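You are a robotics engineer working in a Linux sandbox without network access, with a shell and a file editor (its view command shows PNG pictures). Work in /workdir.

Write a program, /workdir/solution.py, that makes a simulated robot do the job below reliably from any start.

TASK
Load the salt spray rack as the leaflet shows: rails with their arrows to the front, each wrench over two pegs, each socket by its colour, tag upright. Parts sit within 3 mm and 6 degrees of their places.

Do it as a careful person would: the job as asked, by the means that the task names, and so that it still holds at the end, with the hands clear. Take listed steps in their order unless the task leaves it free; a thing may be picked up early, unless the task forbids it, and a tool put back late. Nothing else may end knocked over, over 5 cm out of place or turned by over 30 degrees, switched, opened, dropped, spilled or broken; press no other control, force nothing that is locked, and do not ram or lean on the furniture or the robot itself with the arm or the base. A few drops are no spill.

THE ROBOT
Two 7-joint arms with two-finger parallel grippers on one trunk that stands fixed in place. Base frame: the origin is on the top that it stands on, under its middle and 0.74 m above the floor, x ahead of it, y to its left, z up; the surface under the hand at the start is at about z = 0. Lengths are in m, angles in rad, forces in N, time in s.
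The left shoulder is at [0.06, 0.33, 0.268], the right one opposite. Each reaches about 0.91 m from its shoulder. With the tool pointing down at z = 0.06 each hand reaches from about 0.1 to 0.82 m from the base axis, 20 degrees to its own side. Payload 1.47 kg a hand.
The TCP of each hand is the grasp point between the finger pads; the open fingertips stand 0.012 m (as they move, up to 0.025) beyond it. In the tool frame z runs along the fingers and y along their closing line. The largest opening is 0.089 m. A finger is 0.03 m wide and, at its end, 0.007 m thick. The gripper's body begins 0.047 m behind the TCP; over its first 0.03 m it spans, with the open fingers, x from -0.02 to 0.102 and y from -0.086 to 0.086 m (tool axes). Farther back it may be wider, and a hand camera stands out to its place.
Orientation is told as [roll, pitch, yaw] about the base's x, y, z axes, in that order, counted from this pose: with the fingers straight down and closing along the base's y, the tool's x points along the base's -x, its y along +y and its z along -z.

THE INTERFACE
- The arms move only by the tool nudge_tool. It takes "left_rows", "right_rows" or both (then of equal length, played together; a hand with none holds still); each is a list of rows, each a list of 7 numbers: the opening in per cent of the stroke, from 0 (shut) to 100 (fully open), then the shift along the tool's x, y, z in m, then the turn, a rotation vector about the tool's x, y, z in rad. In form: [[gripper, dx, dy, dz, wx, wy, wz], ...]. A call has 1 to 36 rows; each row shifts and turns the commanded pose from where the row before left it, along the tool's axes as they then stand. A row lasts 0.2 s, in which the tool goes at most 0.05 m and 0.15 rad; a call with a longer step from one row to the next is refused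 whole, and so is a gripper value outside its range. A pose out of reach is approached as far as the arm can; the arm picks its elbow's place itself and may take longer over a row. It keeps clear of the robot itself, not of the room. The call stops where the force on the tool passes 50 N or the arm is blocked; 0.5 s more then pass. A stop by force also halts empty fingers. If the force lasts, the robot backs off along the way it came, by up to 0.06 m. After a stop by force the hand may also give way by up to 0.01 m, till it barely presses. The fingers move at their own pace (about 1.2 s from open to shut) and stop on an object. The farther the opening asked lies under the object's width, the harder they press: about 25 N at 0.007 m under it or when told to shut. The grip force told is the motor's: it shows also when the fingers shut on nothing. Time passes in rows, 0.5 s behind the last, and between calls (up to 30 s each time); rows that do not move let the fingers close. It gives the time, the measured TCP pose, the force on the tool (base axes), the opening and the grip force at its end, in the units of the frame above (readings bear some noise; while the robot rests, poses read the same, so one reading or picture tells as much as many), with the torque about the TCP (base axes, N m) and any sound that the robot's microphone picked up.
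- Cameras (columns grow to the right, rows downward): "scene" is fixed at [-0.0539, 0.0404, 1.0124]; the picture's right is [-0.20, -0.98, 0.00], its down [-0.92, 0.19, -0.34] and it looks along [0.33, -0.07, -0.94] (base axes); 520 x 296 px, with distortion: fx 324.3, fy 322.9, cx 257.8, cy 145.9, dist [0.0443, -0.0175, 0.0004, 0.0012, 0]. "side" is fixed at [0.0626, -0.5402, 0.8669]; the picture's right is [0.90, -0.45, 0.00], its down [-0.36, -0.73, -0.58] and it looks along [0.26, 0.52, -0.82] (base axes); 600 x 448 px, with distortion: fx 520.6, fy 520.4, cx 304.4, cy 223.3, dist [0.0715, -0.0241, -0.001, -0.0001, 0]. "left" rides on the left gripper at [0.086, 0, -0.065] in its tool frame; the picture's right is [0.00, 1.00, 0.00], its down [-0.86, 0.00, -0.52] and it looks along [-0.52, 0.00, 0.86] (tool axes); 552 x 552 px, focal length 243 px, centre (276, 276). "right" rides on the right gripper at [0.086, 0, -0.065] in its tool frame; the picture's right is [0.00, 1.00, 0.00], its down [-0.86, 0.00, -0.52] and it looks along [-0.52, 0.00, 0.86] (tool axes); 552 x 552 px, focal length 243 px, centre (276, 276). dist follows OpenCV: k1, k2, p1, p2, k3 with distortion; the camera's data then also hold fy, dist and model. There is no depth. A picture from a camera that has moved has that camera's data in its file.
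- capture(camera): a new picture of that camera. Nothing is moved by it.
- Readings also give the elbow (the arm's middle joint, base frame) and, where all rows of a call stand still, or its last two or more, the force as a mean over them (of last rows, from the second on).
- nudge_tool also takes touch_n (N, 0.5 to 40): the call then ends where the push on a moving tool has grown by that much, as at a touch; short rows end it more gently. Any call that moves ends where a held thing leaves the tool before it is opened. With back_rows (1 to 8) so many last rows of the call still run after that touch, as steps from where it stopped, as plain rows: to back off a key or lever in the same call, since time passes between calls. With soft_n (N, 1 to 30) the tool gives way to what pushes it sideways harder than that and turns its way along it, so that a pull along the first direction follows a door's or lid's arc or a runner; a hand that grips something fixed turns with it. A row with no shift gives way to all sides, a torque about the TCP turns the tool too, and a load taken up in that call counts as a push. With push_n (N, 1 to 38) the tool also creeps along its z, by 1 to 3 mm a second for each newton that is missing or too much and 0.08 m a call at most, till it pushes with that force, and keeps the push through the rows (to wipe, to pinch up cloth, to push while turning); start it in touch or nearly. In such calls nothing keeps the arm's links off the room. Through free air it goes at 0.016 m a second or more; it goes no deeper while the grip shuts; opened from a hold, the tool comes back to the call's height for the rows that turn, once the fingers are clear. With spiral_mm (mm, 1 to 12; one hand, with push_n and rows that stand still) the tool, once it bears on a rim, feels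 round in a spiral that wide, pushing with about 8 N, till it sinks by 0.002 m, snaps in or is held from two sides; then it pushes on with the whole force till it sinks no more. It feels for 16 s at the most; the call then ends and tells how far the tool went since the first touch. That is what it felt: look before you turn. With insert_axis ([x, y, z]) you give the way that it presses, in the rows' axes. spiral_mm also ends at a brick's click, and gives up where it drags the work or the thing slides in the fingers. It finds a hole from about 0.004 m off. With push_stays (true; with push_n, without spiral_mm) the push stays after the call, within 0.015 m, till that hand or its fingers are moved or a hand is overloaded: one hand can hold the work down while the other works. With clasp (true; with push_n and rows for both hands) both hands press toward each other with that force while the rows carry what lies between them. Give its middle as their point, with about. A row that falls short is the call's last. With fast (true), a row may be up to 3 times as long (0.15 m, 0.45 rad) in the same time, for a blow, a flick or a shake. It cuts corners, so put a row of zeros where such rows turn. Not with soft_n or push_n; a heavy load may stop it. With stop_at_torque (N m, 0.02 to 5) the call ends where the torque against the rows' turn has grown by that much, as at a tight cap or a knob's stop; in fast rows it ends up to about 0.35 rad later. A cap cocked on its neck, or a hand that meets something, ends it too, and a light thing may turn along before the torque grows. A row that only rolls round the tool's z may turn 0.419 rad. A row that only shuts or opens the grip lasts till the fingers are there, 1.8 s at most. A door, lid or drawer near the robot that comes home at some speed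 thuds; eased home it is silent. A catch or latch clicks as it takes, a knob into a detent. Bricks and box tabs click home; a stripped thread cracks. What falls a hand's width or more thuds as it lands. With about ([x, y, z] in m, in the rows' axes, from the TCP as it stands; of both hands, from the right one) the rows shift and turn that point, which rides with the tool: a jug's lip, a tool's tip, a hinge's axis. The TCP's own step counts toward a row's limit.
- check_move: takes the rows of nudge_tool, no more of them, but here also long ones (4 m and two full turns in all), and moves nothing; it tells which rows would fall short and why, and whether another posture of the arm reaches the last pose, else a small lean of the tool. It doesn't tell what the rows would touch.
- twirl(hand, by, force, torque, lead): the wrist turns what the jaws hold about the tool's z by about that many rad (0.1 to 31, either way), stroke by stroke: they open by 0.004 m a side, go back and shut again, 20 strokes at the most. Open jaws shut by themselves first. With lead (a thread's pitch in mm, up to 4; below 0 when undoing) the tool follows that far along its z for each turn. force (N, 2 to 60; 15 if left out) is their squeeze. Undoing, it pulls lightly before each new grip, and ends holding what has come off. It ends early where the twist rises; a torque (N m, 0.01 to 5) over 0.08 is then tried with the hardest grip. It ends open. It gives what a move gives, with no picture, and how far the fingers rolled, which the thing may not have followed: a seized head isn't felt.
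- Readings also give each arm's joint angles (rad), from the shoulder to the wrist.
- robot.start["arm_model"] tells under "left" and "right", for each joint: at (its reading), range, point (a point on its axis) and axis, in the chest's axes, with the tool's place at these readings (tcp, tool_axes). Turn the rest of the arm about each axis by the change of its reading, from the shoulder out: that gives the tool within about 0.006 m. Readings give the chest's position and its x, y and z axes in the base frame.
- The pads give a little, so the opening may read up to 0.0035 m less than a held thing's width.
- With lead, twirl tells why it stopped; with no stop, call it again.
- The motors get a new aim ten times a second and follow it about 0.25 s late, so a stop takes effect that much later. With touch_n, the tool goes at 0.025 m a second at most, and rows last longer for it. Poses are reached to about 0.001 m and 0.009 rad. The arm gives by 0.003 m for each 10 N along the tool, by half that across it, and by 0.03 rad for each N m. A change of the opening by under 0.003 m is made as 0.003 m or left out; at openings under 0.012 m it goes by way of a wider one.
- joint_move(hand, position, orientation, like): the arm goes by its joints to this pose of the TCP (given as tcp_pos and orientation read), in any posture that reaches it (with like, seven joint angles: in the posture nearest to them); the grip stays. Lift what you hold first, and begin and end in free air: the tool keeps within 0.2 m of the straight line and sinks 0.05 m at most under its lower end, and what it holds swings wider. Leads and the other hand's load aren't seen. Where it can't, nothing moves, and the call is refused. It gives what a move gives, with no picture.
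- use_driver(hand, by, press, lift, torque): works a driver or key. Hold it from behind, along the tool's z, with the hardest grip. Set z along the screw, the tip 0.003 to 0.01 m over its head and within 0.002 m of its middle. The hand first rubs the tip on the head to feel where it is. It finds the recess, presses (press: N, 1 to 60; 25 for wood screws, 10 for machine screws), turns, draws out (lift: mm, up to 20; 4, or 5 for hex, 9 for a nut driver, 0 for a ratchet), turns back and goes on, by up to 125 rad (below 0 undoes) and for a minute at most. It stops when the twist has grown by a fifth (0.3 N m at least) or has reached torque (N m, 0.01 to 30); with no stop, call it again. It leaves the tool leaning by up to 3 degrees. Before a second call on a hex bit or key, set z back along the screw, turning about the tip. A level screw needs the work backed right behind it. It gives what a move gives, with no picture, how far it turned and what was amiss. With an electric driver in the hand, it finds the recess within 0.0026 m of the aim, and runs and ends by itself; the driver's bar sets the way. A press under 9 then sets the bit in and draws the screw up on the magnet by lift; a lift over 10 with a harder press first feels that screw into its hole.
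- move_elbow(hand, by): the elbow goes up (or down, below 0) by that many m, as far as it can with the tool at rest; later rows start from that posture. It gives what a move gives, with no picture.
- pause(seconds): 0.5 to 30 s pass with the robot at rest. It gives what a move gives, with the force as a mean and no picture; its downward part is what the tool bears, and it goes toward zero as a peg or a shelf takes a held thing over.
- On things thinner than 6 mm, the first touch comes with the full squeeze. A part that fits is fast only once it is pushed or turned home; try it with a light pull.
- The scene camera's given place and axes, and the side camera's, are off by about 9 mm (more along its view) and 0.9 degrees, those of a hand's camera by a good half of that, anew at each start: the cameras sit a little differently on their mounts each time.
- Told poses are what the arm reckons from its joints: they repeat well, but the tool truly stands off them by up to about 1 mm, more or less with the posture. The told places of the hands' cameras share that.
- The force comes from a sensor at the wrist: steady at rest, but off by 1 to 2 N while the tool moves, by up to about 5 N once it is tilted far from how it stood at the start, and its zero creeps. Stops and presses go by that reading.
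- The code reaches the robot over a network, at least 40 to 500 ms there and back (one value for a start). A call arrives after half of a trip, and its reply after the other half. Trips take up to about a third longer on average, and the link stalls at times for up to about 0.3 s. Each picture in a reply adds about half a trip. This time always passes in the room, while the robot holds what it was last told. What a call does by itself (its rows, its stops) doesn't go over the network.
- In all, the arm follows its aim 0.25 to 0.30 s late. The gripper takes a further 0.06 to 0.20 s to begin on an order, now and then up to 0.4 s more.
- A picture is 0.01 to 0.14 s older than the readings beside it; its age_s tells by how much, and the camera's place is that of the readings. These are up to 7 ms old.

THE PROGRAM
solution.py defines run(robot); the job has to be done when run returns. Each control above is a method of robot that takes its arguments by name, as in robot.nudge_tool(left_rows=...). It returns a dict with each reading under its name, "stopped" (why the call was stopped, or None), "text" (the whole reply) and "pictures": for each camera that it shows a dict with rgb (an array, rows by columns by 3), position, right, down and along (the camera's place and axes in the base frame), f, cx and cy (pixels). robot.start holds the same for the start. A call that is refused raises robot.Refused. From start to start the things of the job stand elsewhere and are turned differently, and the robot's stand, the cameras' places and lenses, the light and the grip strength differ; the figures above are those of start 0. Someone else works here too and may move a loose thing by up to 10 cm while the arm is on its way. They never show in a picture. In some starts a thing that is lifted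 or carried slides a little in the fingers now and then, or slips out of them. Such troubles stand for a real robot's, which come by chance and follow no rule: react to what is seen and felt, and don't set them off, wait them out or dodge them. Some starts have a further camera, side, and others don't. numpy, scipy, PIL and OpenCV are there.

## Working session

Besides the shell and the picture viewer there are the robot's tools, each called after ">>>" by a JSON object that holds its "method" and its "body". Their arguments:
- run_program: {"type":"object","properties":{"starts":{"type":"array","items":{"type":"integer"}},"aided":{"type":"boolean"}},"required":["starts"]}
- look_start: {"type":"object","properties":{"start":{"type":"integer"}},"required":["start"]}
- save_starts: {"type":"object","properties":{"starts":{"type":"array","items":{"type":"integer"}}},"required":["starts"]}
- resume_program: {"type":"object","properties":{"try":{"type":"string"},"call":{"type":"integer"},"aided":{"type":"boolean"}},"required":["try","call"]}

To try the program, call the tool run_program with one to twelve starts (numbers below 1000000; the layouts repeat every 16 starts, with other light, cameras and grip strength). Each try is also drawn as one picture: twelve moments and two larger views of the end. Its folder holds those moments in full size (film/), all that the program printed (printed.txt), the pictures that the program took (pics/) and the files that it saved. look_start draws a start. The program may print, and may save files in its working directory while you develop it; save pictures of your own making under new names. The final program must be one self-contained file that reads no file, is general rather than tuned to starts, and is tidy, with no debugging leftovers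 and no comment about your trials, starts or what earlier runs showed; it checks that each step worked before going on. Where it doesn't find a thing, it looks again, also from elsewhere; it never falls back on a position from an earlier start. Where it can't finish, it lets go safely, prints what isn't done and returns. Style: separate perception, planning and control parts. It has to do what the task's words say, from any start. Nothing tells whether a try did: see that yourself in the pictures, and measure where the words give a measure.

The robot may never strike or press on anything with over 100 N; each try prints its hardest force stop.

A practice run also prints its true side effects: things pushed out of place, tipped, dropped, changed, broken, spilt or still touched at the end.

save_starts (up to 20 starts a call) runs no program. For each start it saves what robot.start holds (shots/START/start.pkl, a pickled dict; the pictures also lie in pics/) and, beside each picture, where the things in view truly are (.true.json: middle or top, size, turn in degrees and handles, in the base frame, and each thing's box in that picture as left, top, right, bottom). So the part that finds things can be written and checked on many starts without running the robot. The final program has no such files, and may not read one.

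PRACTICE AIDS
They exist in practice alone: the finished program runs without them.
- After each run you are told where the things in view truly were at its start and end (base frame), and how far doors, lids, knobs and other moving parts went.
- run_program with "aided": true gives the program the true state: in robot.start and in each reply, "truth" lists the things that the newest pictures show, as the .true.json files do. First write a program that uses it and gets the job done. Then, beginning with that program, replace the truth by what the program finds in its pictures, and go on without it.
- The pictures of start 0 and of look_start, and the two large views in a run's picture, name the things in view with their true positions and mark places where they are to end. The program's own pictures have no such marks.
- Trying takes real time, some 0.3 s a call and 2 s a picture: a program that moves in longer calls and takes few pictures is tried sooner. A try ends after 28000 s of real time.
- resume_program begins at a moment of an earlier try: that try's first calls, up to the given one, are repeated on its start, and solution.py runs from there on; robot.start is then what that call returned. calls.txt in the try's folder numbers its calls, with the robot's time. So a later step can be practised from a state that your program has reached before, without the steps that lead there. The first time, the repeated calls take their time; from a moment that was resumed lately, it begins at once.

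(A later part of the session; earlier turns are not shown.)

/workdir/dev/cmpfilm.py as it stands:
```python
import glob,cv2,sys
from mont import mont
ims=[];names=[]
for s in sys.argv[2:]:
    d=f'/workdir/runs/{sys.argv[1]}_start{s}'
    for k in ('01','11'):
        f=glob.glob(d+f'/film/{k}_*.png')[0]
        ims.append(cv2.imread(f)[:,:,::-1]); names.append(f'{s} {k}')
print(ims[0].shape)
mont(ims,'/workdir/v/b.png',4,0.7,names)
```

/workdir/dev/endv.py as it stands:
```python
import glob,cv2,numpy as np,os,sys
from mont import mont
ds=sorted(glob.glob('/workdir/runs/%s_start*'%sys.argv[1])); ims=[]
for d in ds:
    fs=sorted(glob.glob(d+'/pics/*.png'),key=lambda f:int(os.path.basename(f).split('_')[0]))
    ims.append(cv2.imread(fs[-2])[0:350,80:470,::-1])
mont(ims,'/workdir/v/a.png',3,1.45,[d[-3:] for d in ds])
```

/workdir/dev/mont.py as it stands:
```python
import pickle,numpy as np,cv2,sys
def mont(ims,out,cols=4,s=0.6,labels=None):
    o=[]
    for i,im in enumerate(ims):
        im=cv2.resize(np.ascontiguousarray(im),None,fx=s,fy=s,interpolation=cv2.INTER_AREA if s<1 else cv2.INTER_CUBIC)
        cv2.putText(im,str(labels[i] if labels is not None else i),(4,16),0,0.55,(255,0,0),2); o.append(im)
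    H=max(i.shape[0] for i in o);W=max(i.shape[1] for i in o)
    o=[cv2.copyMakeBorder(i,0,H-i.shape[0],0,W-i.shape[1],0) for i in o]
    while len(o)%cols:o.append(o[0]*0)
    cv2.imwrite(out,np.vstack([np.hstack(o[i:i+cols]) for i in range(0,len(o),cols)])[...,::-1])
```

View /workdir/v/a.png

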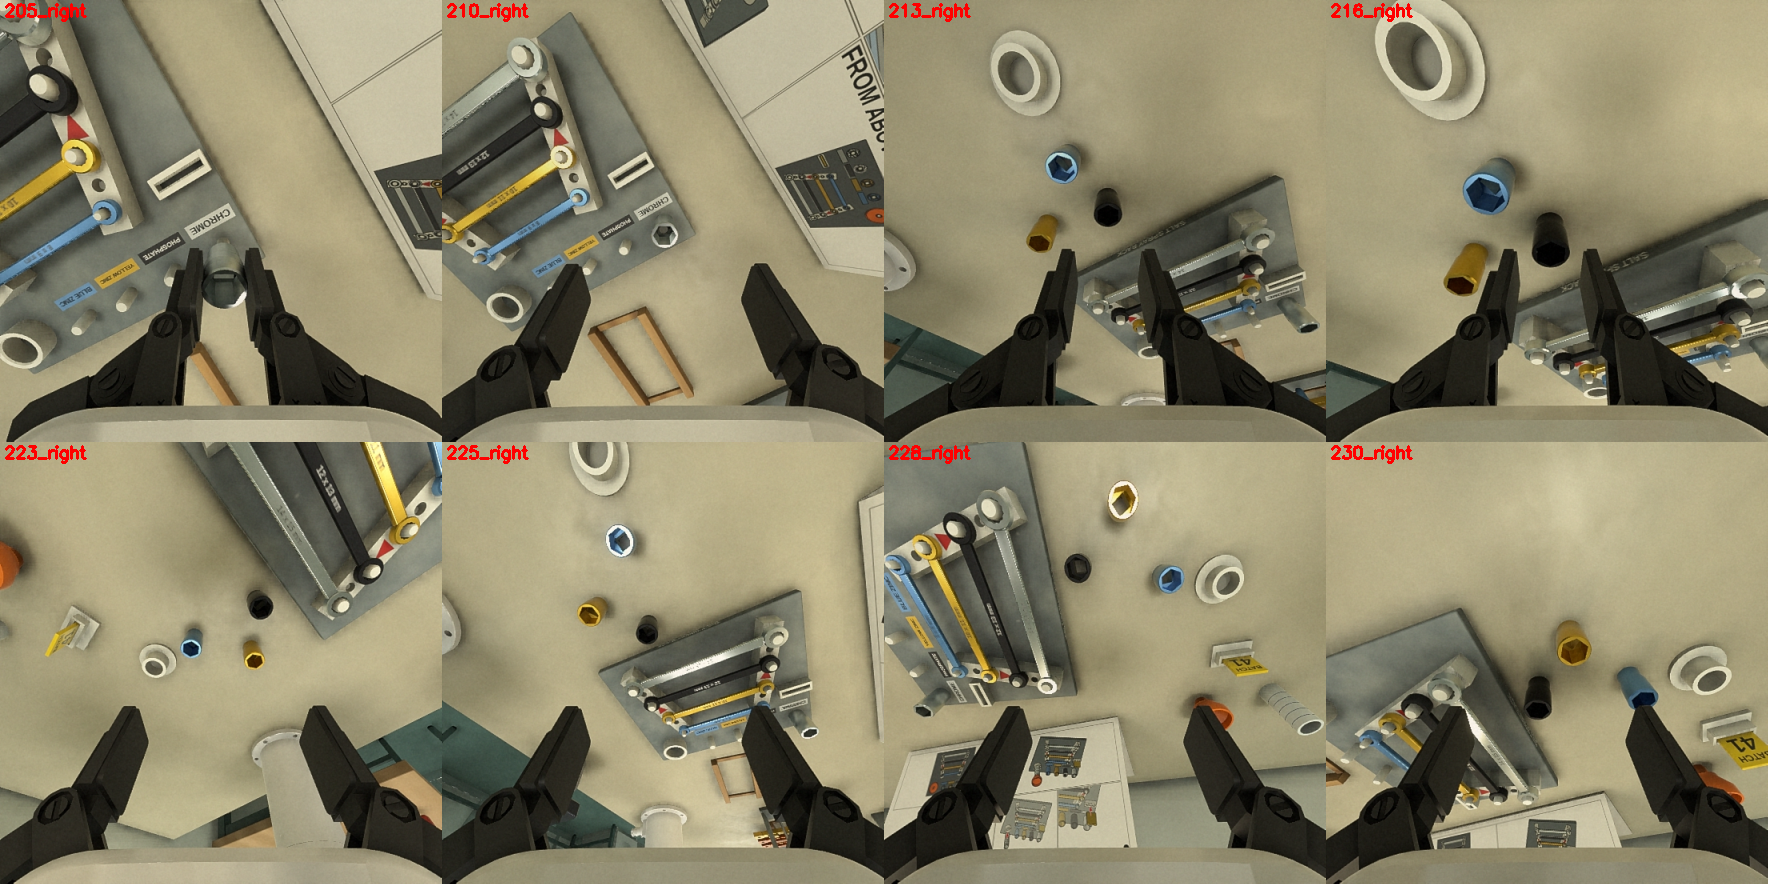

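View /workdir/v/b.png

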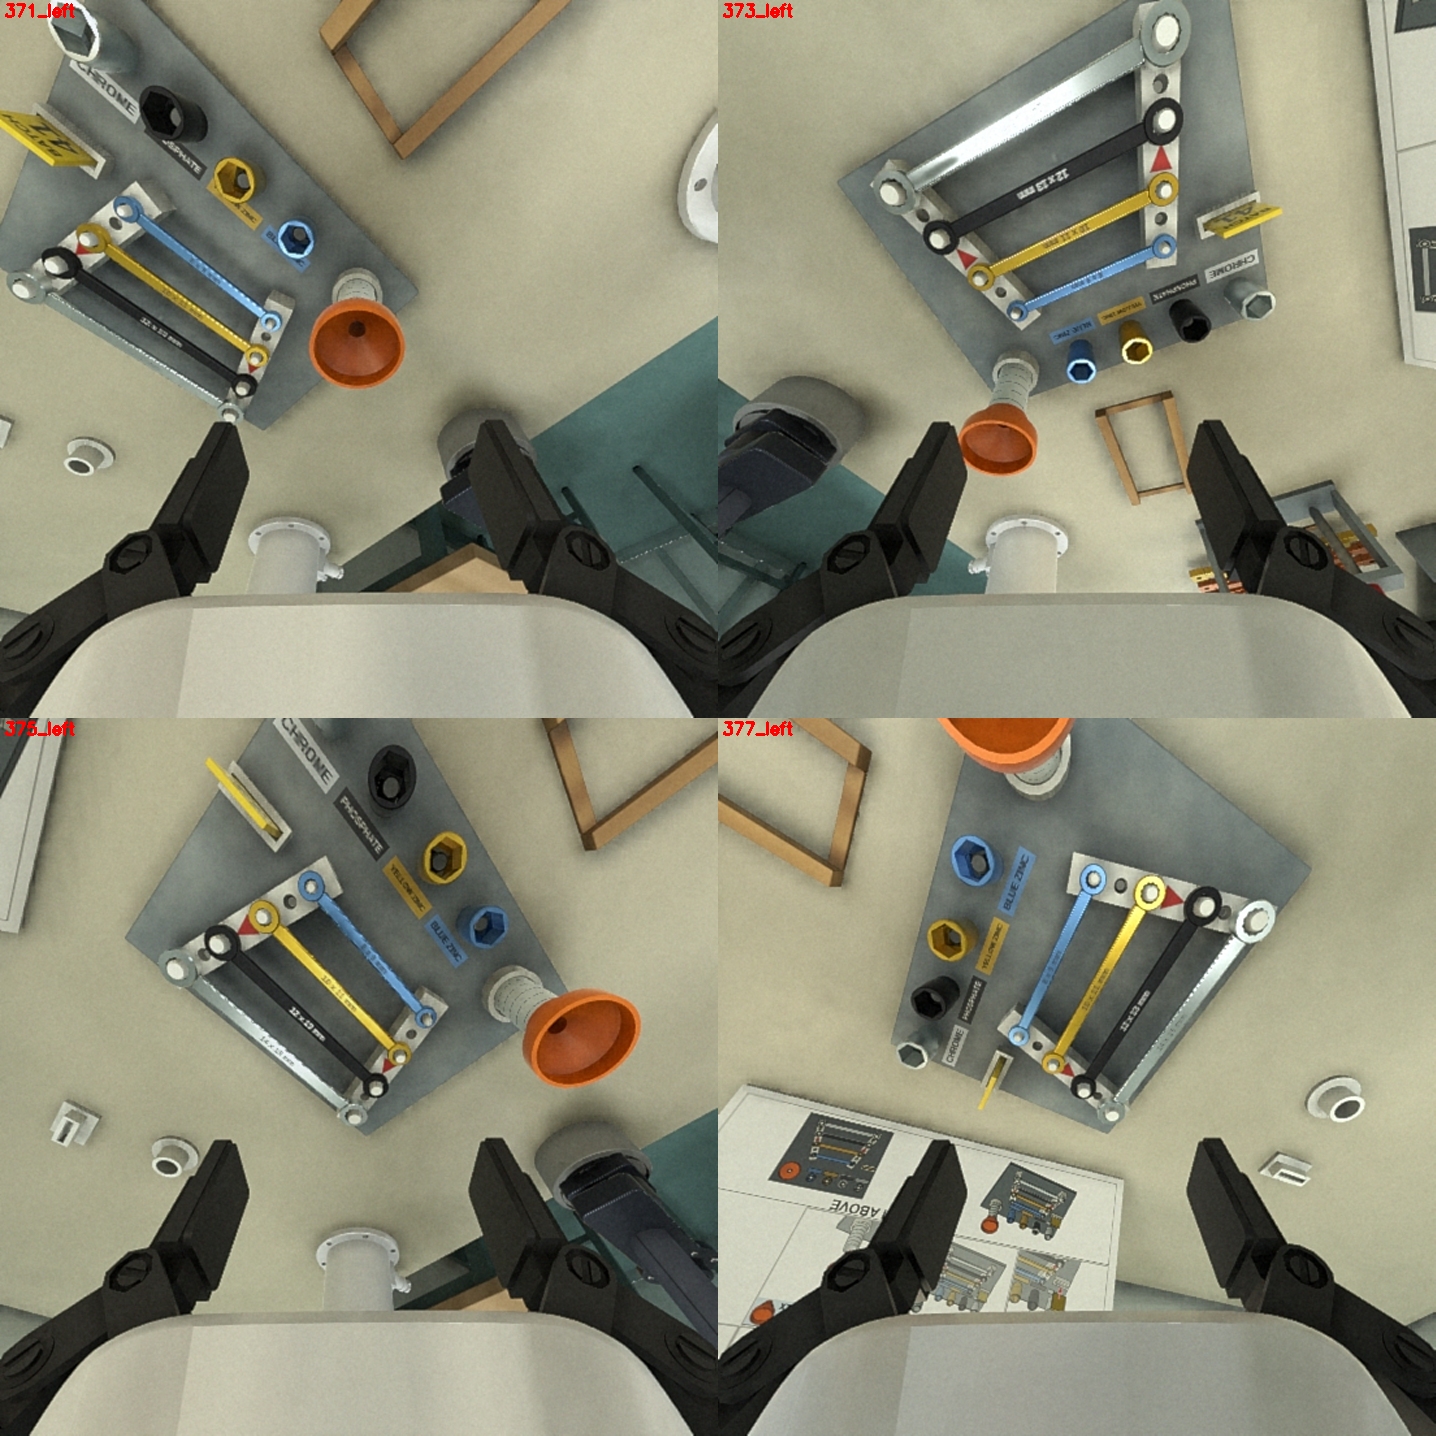

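```bash
cd /workdir; grep -n -i "open(\|pickle\|imread\|imwrite\|truth\|debug\|trial\|TODO\|start [0-9]\|np\.load\|np\.save" solution.py; echo ---; grep -n "print(" solution.py; echo ---; sed -n 1,40p solution.py; python3 -m pyflakes solution.py 2>&1 | head
```

```text
---
2145:                print(f'Trying again: {trouble}.')
2156:        print(f'Stopped: {trouble}.')
2159:    print('Not done: ' + ', '.join(step.name for step in steps) if steps else 'The rack is loaded.')
---
"""Loads the salt spray rack as its leaflet shows.

The file has four parts: geometry (poses and the shapes of the things), perception (finding
those shapes in the hand cameras' pictures), planning (grasps and arm postures) and control
(the moves, each one checked before the next).
"""
import copy
import itertools
from contextlib import suppress
from dataclasses import dataclass, field, replace
from functools import cache, cached_property, lru_cache

import cv2
import numpy as np
from scipy.spatial import KDTree
from scipy.spatial.transform import Rotation

MM = 1e-3
DEG = np.pi / 180
X, Y, Z = np.eye(3)
DOWN = np.diag([-1.0, 1.0, -1.0])       # upside down: the tool's axes at roll, pitch and yaw 0


# ======================================================================================
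# Geometry: poses (4 x 4 matrices) and shapes
# ======================================================================================

def turn(rotvec):
    return cv2.Rodrigues(np.asarray(rotvec, float))[0]


def rotvec(rotation):
    return Rotation.from_matrix(rotation[:3, :3]).as_rotvec()


def pose(position=(0, 0, 0), rotation=None):
    matrix = np.eye(4)
    matrix[:3, 3] = position
    if rotation is not None:
        matrix[:3, :3] = rotation[:3, :3]
python3.13: No module named pyflakes
```

>>> {"method": "run_program", "body": {"starts": [186,187,188,189]}}

```text
start 186: the program ran to its end; ended at 669 s after 318 calls; force stops 0; side effects: none; picture: runs/046_start186/film.png
truly, at the start (base frame, m): rack base middle [0.293, 0.09, 0.017], turned -90.0 degrees; peg rail middle [0.4, 0.291, 0.018], turned -99.0 degrees; peg rail middle [0.471, 0.346, 0.018], turned -85.0 degrees; silver ring wrench middle [0.321, -0.183, 0.017], turned 8.0 degrees; silver test socket middle [0.139, 0.235, 0.019], turned 122.0 degrees; black ring wrench middle [0.311, -0.103, 0.017], turned 8.0 degrees; black test socket middle [0.285, 0.291, 0.019], turned -73.0 degrees; gold ring wrench middle [0.327, -0.222, 0.017], turned 8.0 degrees; gold test socket middle [0.222, 0.302, 0.019], turned 34.0 degrees; blue ring wrench middle [0.316, -0.143, 0.017], turned 8.0 degrees; blue test socket middle [0.265, 0.357, 0.019], turned -89.0 degrees; collector tube middle [0.338, 0.51, 0.038], turned 160.0 degrees; fog funnel middle [0.155, 0.467, 0.023], turned -14.0 degrees; batch tag middle [0.452, 0.43, 0.029], turned -92.0 degrees; leaflet middle [0.584, 0.081, 0.133], turned -90.0 degrees; tag holder middle [0.452, 0.43, 0.009], turned -92.0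 degrees
truly, at the end (base frame, m): rack base middle [0.293, 0.09, 0.017], turned -90.0 degrees; peg rail middle [0.257, 0.015, 0.032], turned -74.0 degrees; peg rail middle [0.258, 0.165, 0.032], turned -107.0 degrees; silver ring wrench middle [0.205, 0.09, 0.041], turned -90.0 degrees; silver test socket middle [0.378, 0.202, 0.033], turned 154.0 degrees; black ring wrench middle [0.239, 0.09, 0.04], turned -91.0 degrees; black test socket middle [0.378, 0.153, 0.033], turned -81.0 degrees; gold ring wrench middle [0.274, 0.09, 0.04], turned -90.0 degrees; gold test socket middle [0.378, 0.105, 0.033], turned 37.0 degrees; blue ring wrench middle [0.309, 0.089, 0.04], turned -90.0 degrees; blue test socket middle [0.378, 0.057, 0.033], turned -155.0 degrees; collector tube middle [0.37, -0.009, 0.052], turned 175.0 degrees; fog funnel middle [0.37, -0.009, 0.096], turned -16.0 degrees; batch tag middle [0.313, 0.204, 0.037], turned -90.0 degrees; stem thermometer middle [0.287, -0.35, 0.069], turned -90.0 degrees; air pipe middle [0.345, -0.35, 0.077], turned -90.0 degrees
The rack is loaded.

start 187: the program ran to its end; ended at 625 s after 312 calls; force stops 0; side effects: none; picture: runs/046_start187/film.png
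truly, at the start (base frame, m): rack base middle [0.415, 0.003, 0.017], turned -88.0 degrees; peg rail middle [0.445, 0.2, 0.018], turned -92.0 degrees; peg rail middle [0.475, 0.261, 0.018], turned -89.0 degrees; silver ring wrench middle [0.447, -0.275, 0.017], turned 18.0 degrees; silver test socket middle [0.201, 0.232, 0.019], turned -92.0 degrees; black ring wrench middle [0.423, -0.199, 0.017], turned 18.0 degrees; black test socket middle [0.335, 0.195, 0.019], turned -88.0 degrees; gold ring wrench middle [0.459, -0.313, 0.017], turned 18.0 degrees; gold test socket middle [0.284, 0.252, 0.019], turned 78.0 degrees; blue ring wrench middle [0.435, -0.237, 0.017], turned 18.0 degrees; blue test socket middle [0.338, 0.242, 0.019], turned -78.0 degrees; collector tube middle [0.514, 0.331, 0.038], turned 94.0 degrees; fog funnel middle [0.142, 0.06, 0.023], turned -158.0 degrees; batch tag middle [0.436, 0.348, 0.029], turned -103.0 degrees; immersion heater middle [0.453, -0.45, 0.08], turned -90.0 degrees; wrench rest middle [0.441, -0.256, 0.007], turned -72.0 degrees
truly, at the end (base frame, m): rack base middle [0.415, 0.003, 0.017], turned -88.0 degrees; peg rail middle [0.377, 0.077, 0.032], turned -104.0 degrees; peg rail middle [0.383, -0.074, 0.032], turned -72.0 degrees; silver ring wrench middle [0.328, -0.001, 0.041], turned -88.0 degrees; silver test socket middle [0.496, 0.117, 0.033], turned -93.0 degrees; black ring wrench middle [0.363, 0.001, 0.04], turned -88.0 degrees; black test socket middle [0.498, 0.069, 0.033], turned -84.0 degrees; gold ring wrench middle [0.398, 0.003, 0.04], turned -88.0 degrees; gold test socket middle [0.5, 0.023, 0.033], turned 103.0 degrees; blue ring wrench middle [0.432, 0.004, 0.04], turned -88.0 degrees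; blue test socket middle [0.502, -0.026, 0.033], turned -84.0 degrees; collector tube middle [0.498, -0.092, 0.052], turned 126.0 degrees; fog funnel middle [0.499, -0.092, 0.096], turned -125.0 degrees; batch tag middle [0.431, 0.117, 0.037], turned -88.0 degrees; stem thermometer middle [0.337, -0.45, 0.069], turned -90.0 degrees; air pipe middle [0.395, -0.45, 0.077], turned -90.0 degrees
The rack is loaded.

start 188: the program ran to its end; ended at 730 s after 356 calls; force stops 0; side effects: none; picture: runs/046_start188/film.png
truly, at the start (base frame, m): rack base middle [0.328, 0.0, 0.017], turned -89.0 degrees; peg rail middle [0.416, 0.201, 0.018], turned -91.0 degrees; peg rail middle [0.4, 0.24, 0.018], turned -90.0 degrees; silver ring wrench middle [0.298, -0.285, 0.017], turned -6.0 degrees; silver test socket middle [0.176, 0.199, 0.019], turned 168.0 degrees; black ring wrench middle [0.306, -0.205, 0.017], turned -6.0 degrees; black test socket middle [0.288, 0.188, 0.019], turned -16.0 degrees; gold ring wrench middle [0.294, -0.324, 0.017], turned -6.0 degrees; gold test socket middle [0.237, 0.208, 0.019], turned -101.0 degrees; blue ring wrench middle [0.302, -0.245, 0.017], turned -6.0 degrees; blue test socket middle [0.287, 0.242, 0.019], turned -89.0 degrees; collector tube middle [0.162, 0.267, 0.038], turned -178.0 degrees; fog funnel middle [0.565, 0.291, 0.023], turned -4.0 degrees; batch tag middle [0.4, 0.334, 0.029], turned -92.0 degrees; tag holder middle [0.4, 0.334, 0.009], turned -92.0 degrees; wrench rest middle [0.3, -0.265, 0.007], turned -96.0 degrees
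truly, at the end (base frame, m): rack base middle [0.328, 0.0, 0.017], turned -89.0 degrees; peg rail middle [0.294, -0.076, 0.032], turned -73.0 degrees; peg rail middle [0.291, 0.074, 0.032], turned -105.0 degrees; silver ring wrench middle [0.24, -0.002, 0.041], turned -89.0 degrees; silver test socket middle [0.412, 0.112, 0.033], turned -142.0 degrees; black ring wrench middle [0.276, -0.002, 0.04], turned -89.0 degrees; black test socket middle [0.413, 0.066, 0.033], turned -34.0 degrees; gold ring wrench middle [0.31, -0.002, 0.04], turned -89.0 degrees; gold test socket middle [0.414, 0.016, 0.033], turned -149.0 degrees; blue ring wrench middle [0.346, 0.0, 0.04], turned -88.0 degrees; blue test socket middle [0.415, -0.032, 0.033], turned -84.0 degrees; collector tube middle [0.408, -0.097, 0.052], turned -144.0 degrees; fog funnel middle [0.408, -0.098, 0.096], turned -25.0 degrees; batch tag middle [0.346, 0.113, 0.037], turned -89.0 degrees; stem thermometer middle [0.287, -0.45, 0.069], turned -90.0 degrees; air pipe middle [0.345, -0.45, 0.077], turned -90.0 degrees
Trying again: the rail is no longer where it was.
Trying again: the part has slipped out of the left hand.
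The rack is loaded.

start 189: the program ran to its end; ended at 637 s after 310 calls; force stops 0; side effects: none; picture: runs/046_start189/film.png
truly, at the start (base frame, m): rack base middle [0.363, -0.152, 0.017], turned 91.0 degrees; peg rail middle [0.401, 0.022, 0.018], turned -91.0 degrees; peg rail middle [0.417, 0.094, 0.018], turned -79.0 degrees; silver ring wrench middle [0.253, -0.433, 0.017], turned 8.0 degrees; silver test socket middle [0.198, 0.094, 0.019], turned -72.0 degrees; black ring wrench middle [0.241, -0.354, 0.017], turned 8.0 degrees; black test socket middle [0.281, 0.042, 0.019], turned -52.0 degrees; gold ring wrench middle [0.259, -0.473, 0.017], turned 8.0 degrees; gold test socket middle [0.198, -0.064, 0.019], turned -62.0 degrees; blue ring wrench middle [0.247, -0.394, 0.017], turned 8.0 degrees; blue test socket middle [0.215, 0.035, 0.019], turned -84.0 degrees; collector tube middle [0.035, 0.195, 0.038], turned -128.0 degrees; fog funnel middle [0.27, 0.237, 0.023], turned -139.0 degrees; batch tag middle [0.426, 0.209, 0.029], turned -71.0 degrees; stem thermometer middle [0.287, -0.6, 0.069], turned -90.0 degrees; air pipe middle [0.345, -0.6, 0.077], turned -90.0 degrees
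truly, at the end (base frame, m): rack base middle [0.363, -0.152, 0.017], turned 91.0 degrees; peg rail middle [0.399, -0.226, 0.032], turned 75.0 degrees; peg rail middle [0.397, -0.076, 0.032], turned 107.0 degrees; silver ring wrench middle [0.451, -0.15, 0.041], turned 91.0 degrees; silver test socket middle [0.281, -0.265, 0.033], turned -95.0 degrees; black ring wrench middle [0.416, -0.151, 0.04], turned 91.0 degrees; black test socket middle [0.279, -0.217, 0.033], turned -22.0 degrees; gold ring wrench middle [0.381, -0.151, 0.04], turned 91.0 degrees; gold test socket middle [0.278, -0.169, 0.033], turned -36.0 degrees; blue ring wrench middle [0.345, -0.151, 0.04], turned 91.0 degrees; blue test socket middle [0.277, -0.121, 0.033], turned -95.0 degrees; collector tube middle [0.283, -0.056, 0.052], turned -128.0 degrees; fog funnel middle [0.283, -0.055, 0.096], turned -138.0 degrees; batch tag middle [0.345, -0.265, 0.037], turned -88.0 degrees; stem thermometer middle [0.287, -0.6, 0.069], turned -90.0 degrees; air pipe middle [0.345, -0.6, 0.077], turned -90.0 degrees
The rack is loaded.
```

```bash
cd /workdir/dev; cat > ends046.txt <<'EOF'
186; .293 .09 -90; .257 .015 .032 -74; .258 .165 .032 -107; .205 .09 .041 -90; .378 .202 .033 0; .239 .09 .04 -91; .378 .153 .033 0; .274 .09 .04 -90; .378 .105 .033 0; .309 .089 .04 -90; .378 .057 .033 0; .37 -.009 .052 0; .37 -.009 .096 0; .313 .204 .037 -90
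187; .415 .003 -88; .377 .077 .032 -104; .383 -.074 .032 -72; .328 -.001 .041 -88; .496 .117 .033 0; .363 .001 .04 -88; .498 .069 .033 0; .398 .003 .04 -88; .5 .023 .033 0; .432 .004 .04 -88; .502 -.026 .033 0; .498 -.092 .052 0; .499 -.092 .096 0; .431 .117 .037 -88
188; .328 0 -89; .294 -.076 .032 -73; .291 .074 .032 -105; .24 -.002 .041 -89; .412 .112 .033 0; .276 -.002 .04 -89; .413 .066 .033 0; .31 -.002 .04 -89; .414 .016 .033 0; .346 0 .04 -88; .415 -.032 .033 0; .408 -.097 .052 0; .408 -.098 .096 0; .346 .113 .037 -89
189; .363 -.152 91; .399 -.226 .032 75; .397 -.076 .032 107; .451 -.15 .041 91; .281 -.265 .033 0; .416 -.151 .04 91; .279 -.217 .033 0; .381 -.151 .04 91; .278 -.169 .033 0; .345 -.151 .04 91; .277 -.121 .033 0; .283 -.056 .052 0; .283 -.055 .096 0; .345 -.265 .037 -88
EOF
export OMP_NUM_THREADS=1; python3 final_meas.py ends046.txt; python3 endv.py 046; python3 cmpfilm.py 046 186 187 188 189; cd ..; cmp solution.py clean_044.py && echo same; for d in runs/04[456]_start*; do echo "$d: $(tr '\n' '|' < $d/printed.txt)"; done
```

```text
186 worst offset 1.5 mm (tube), turn 1.1 deg (rail), height 0.7 mm (silver wrench)
187 worst offset 2.4 mm (funnel), turn 0.1 deg (rail), height 0.7 mm (silver wrench)
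188 worst offset 1.9 mm (blue socket), turn 1.0 deg (blue wrench), height 0.7 mm (silver wrench)
189 worst offset 1.6 mm (blue wrench), turn 1.0 deg (tag), height 0.7 mm (silver wrench)
(400, 640, 3)
same
runs/044_start174: The rack is loaded.|
runs/044_start175: The rack is loaded.|
runs/044_start176: The rack is loaded.|
runs/044_start177: Trying again: the rail is no longer where it was.|The rack is loaded.|
runs/044_start178: Trying again: the rail is no longer where it was.|Trying again: the part has slipped out of the right hand.|Trying again: the part has slipped out of the left hand.|The rack is loaded.|
runs/044_start179: Trying again: the silver wrench is not as it was in the hand.|The rack is loaded.|
runs/045_start180: Trying again: the part has slipped out of the right hand.|The rack is loaded.|
runs/045_start181: Trying again: the black socket is no longer where it was.|The rack is loaded.|
runs/045_start182: Trying again: the part has slipped out of the right hand.|The rack is loaded.|
runs/045_start183: Trying again: the fingers did not close on the black socket.|The rack is loaded.|
runs/045_start184: Trying again: the part has slipped out of the right hand.|The rack is loaded.|
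runs/045_start185: Trying again: the rail is no longer where it was.|Trying again: the silver wrench is not as it was in the hand.|The rack is loaded.|
runs/046_start186: The rack is loaded.|
runs/046_start187: The rack is loaded.|
runs/046_start188: Trying again: the rail is no longer where it was.|Trying again: the part has slipped out of the left hand.|The rack is loaded.|
runs/046_start189: The rack is loaded.|
```

View /workdir/v/a.png

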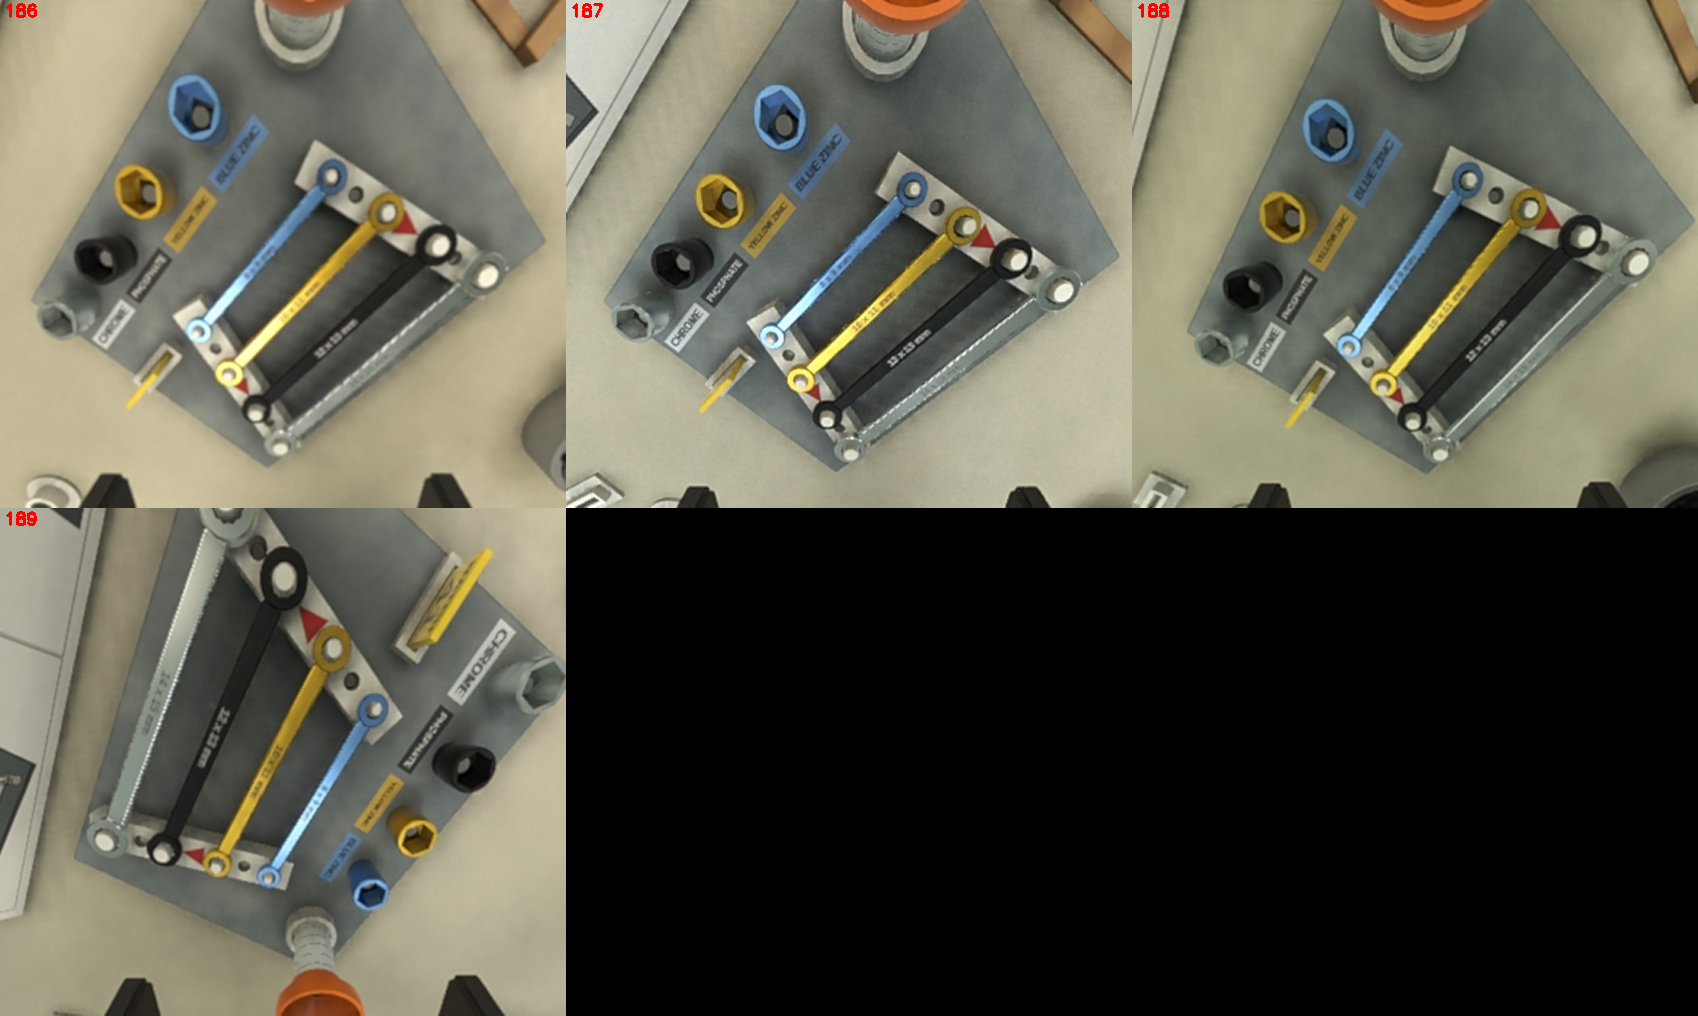

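View /workdir/v/b.png

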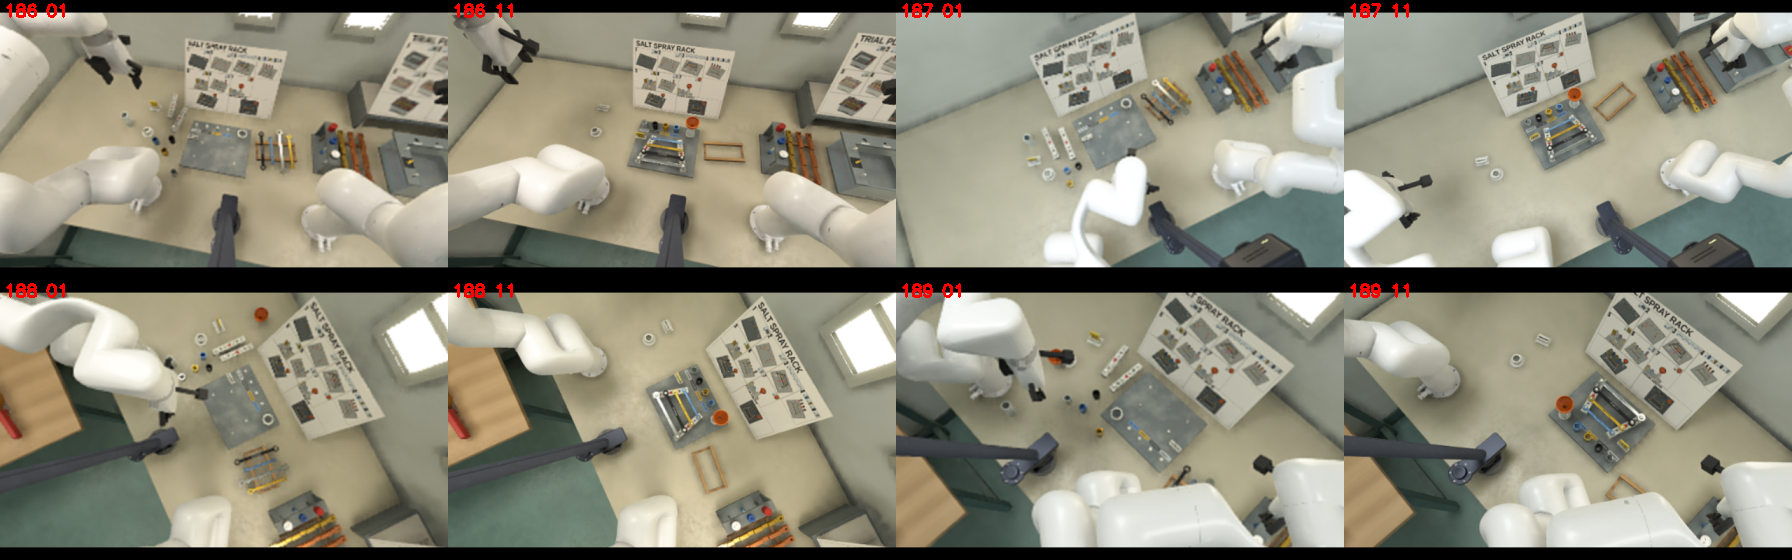

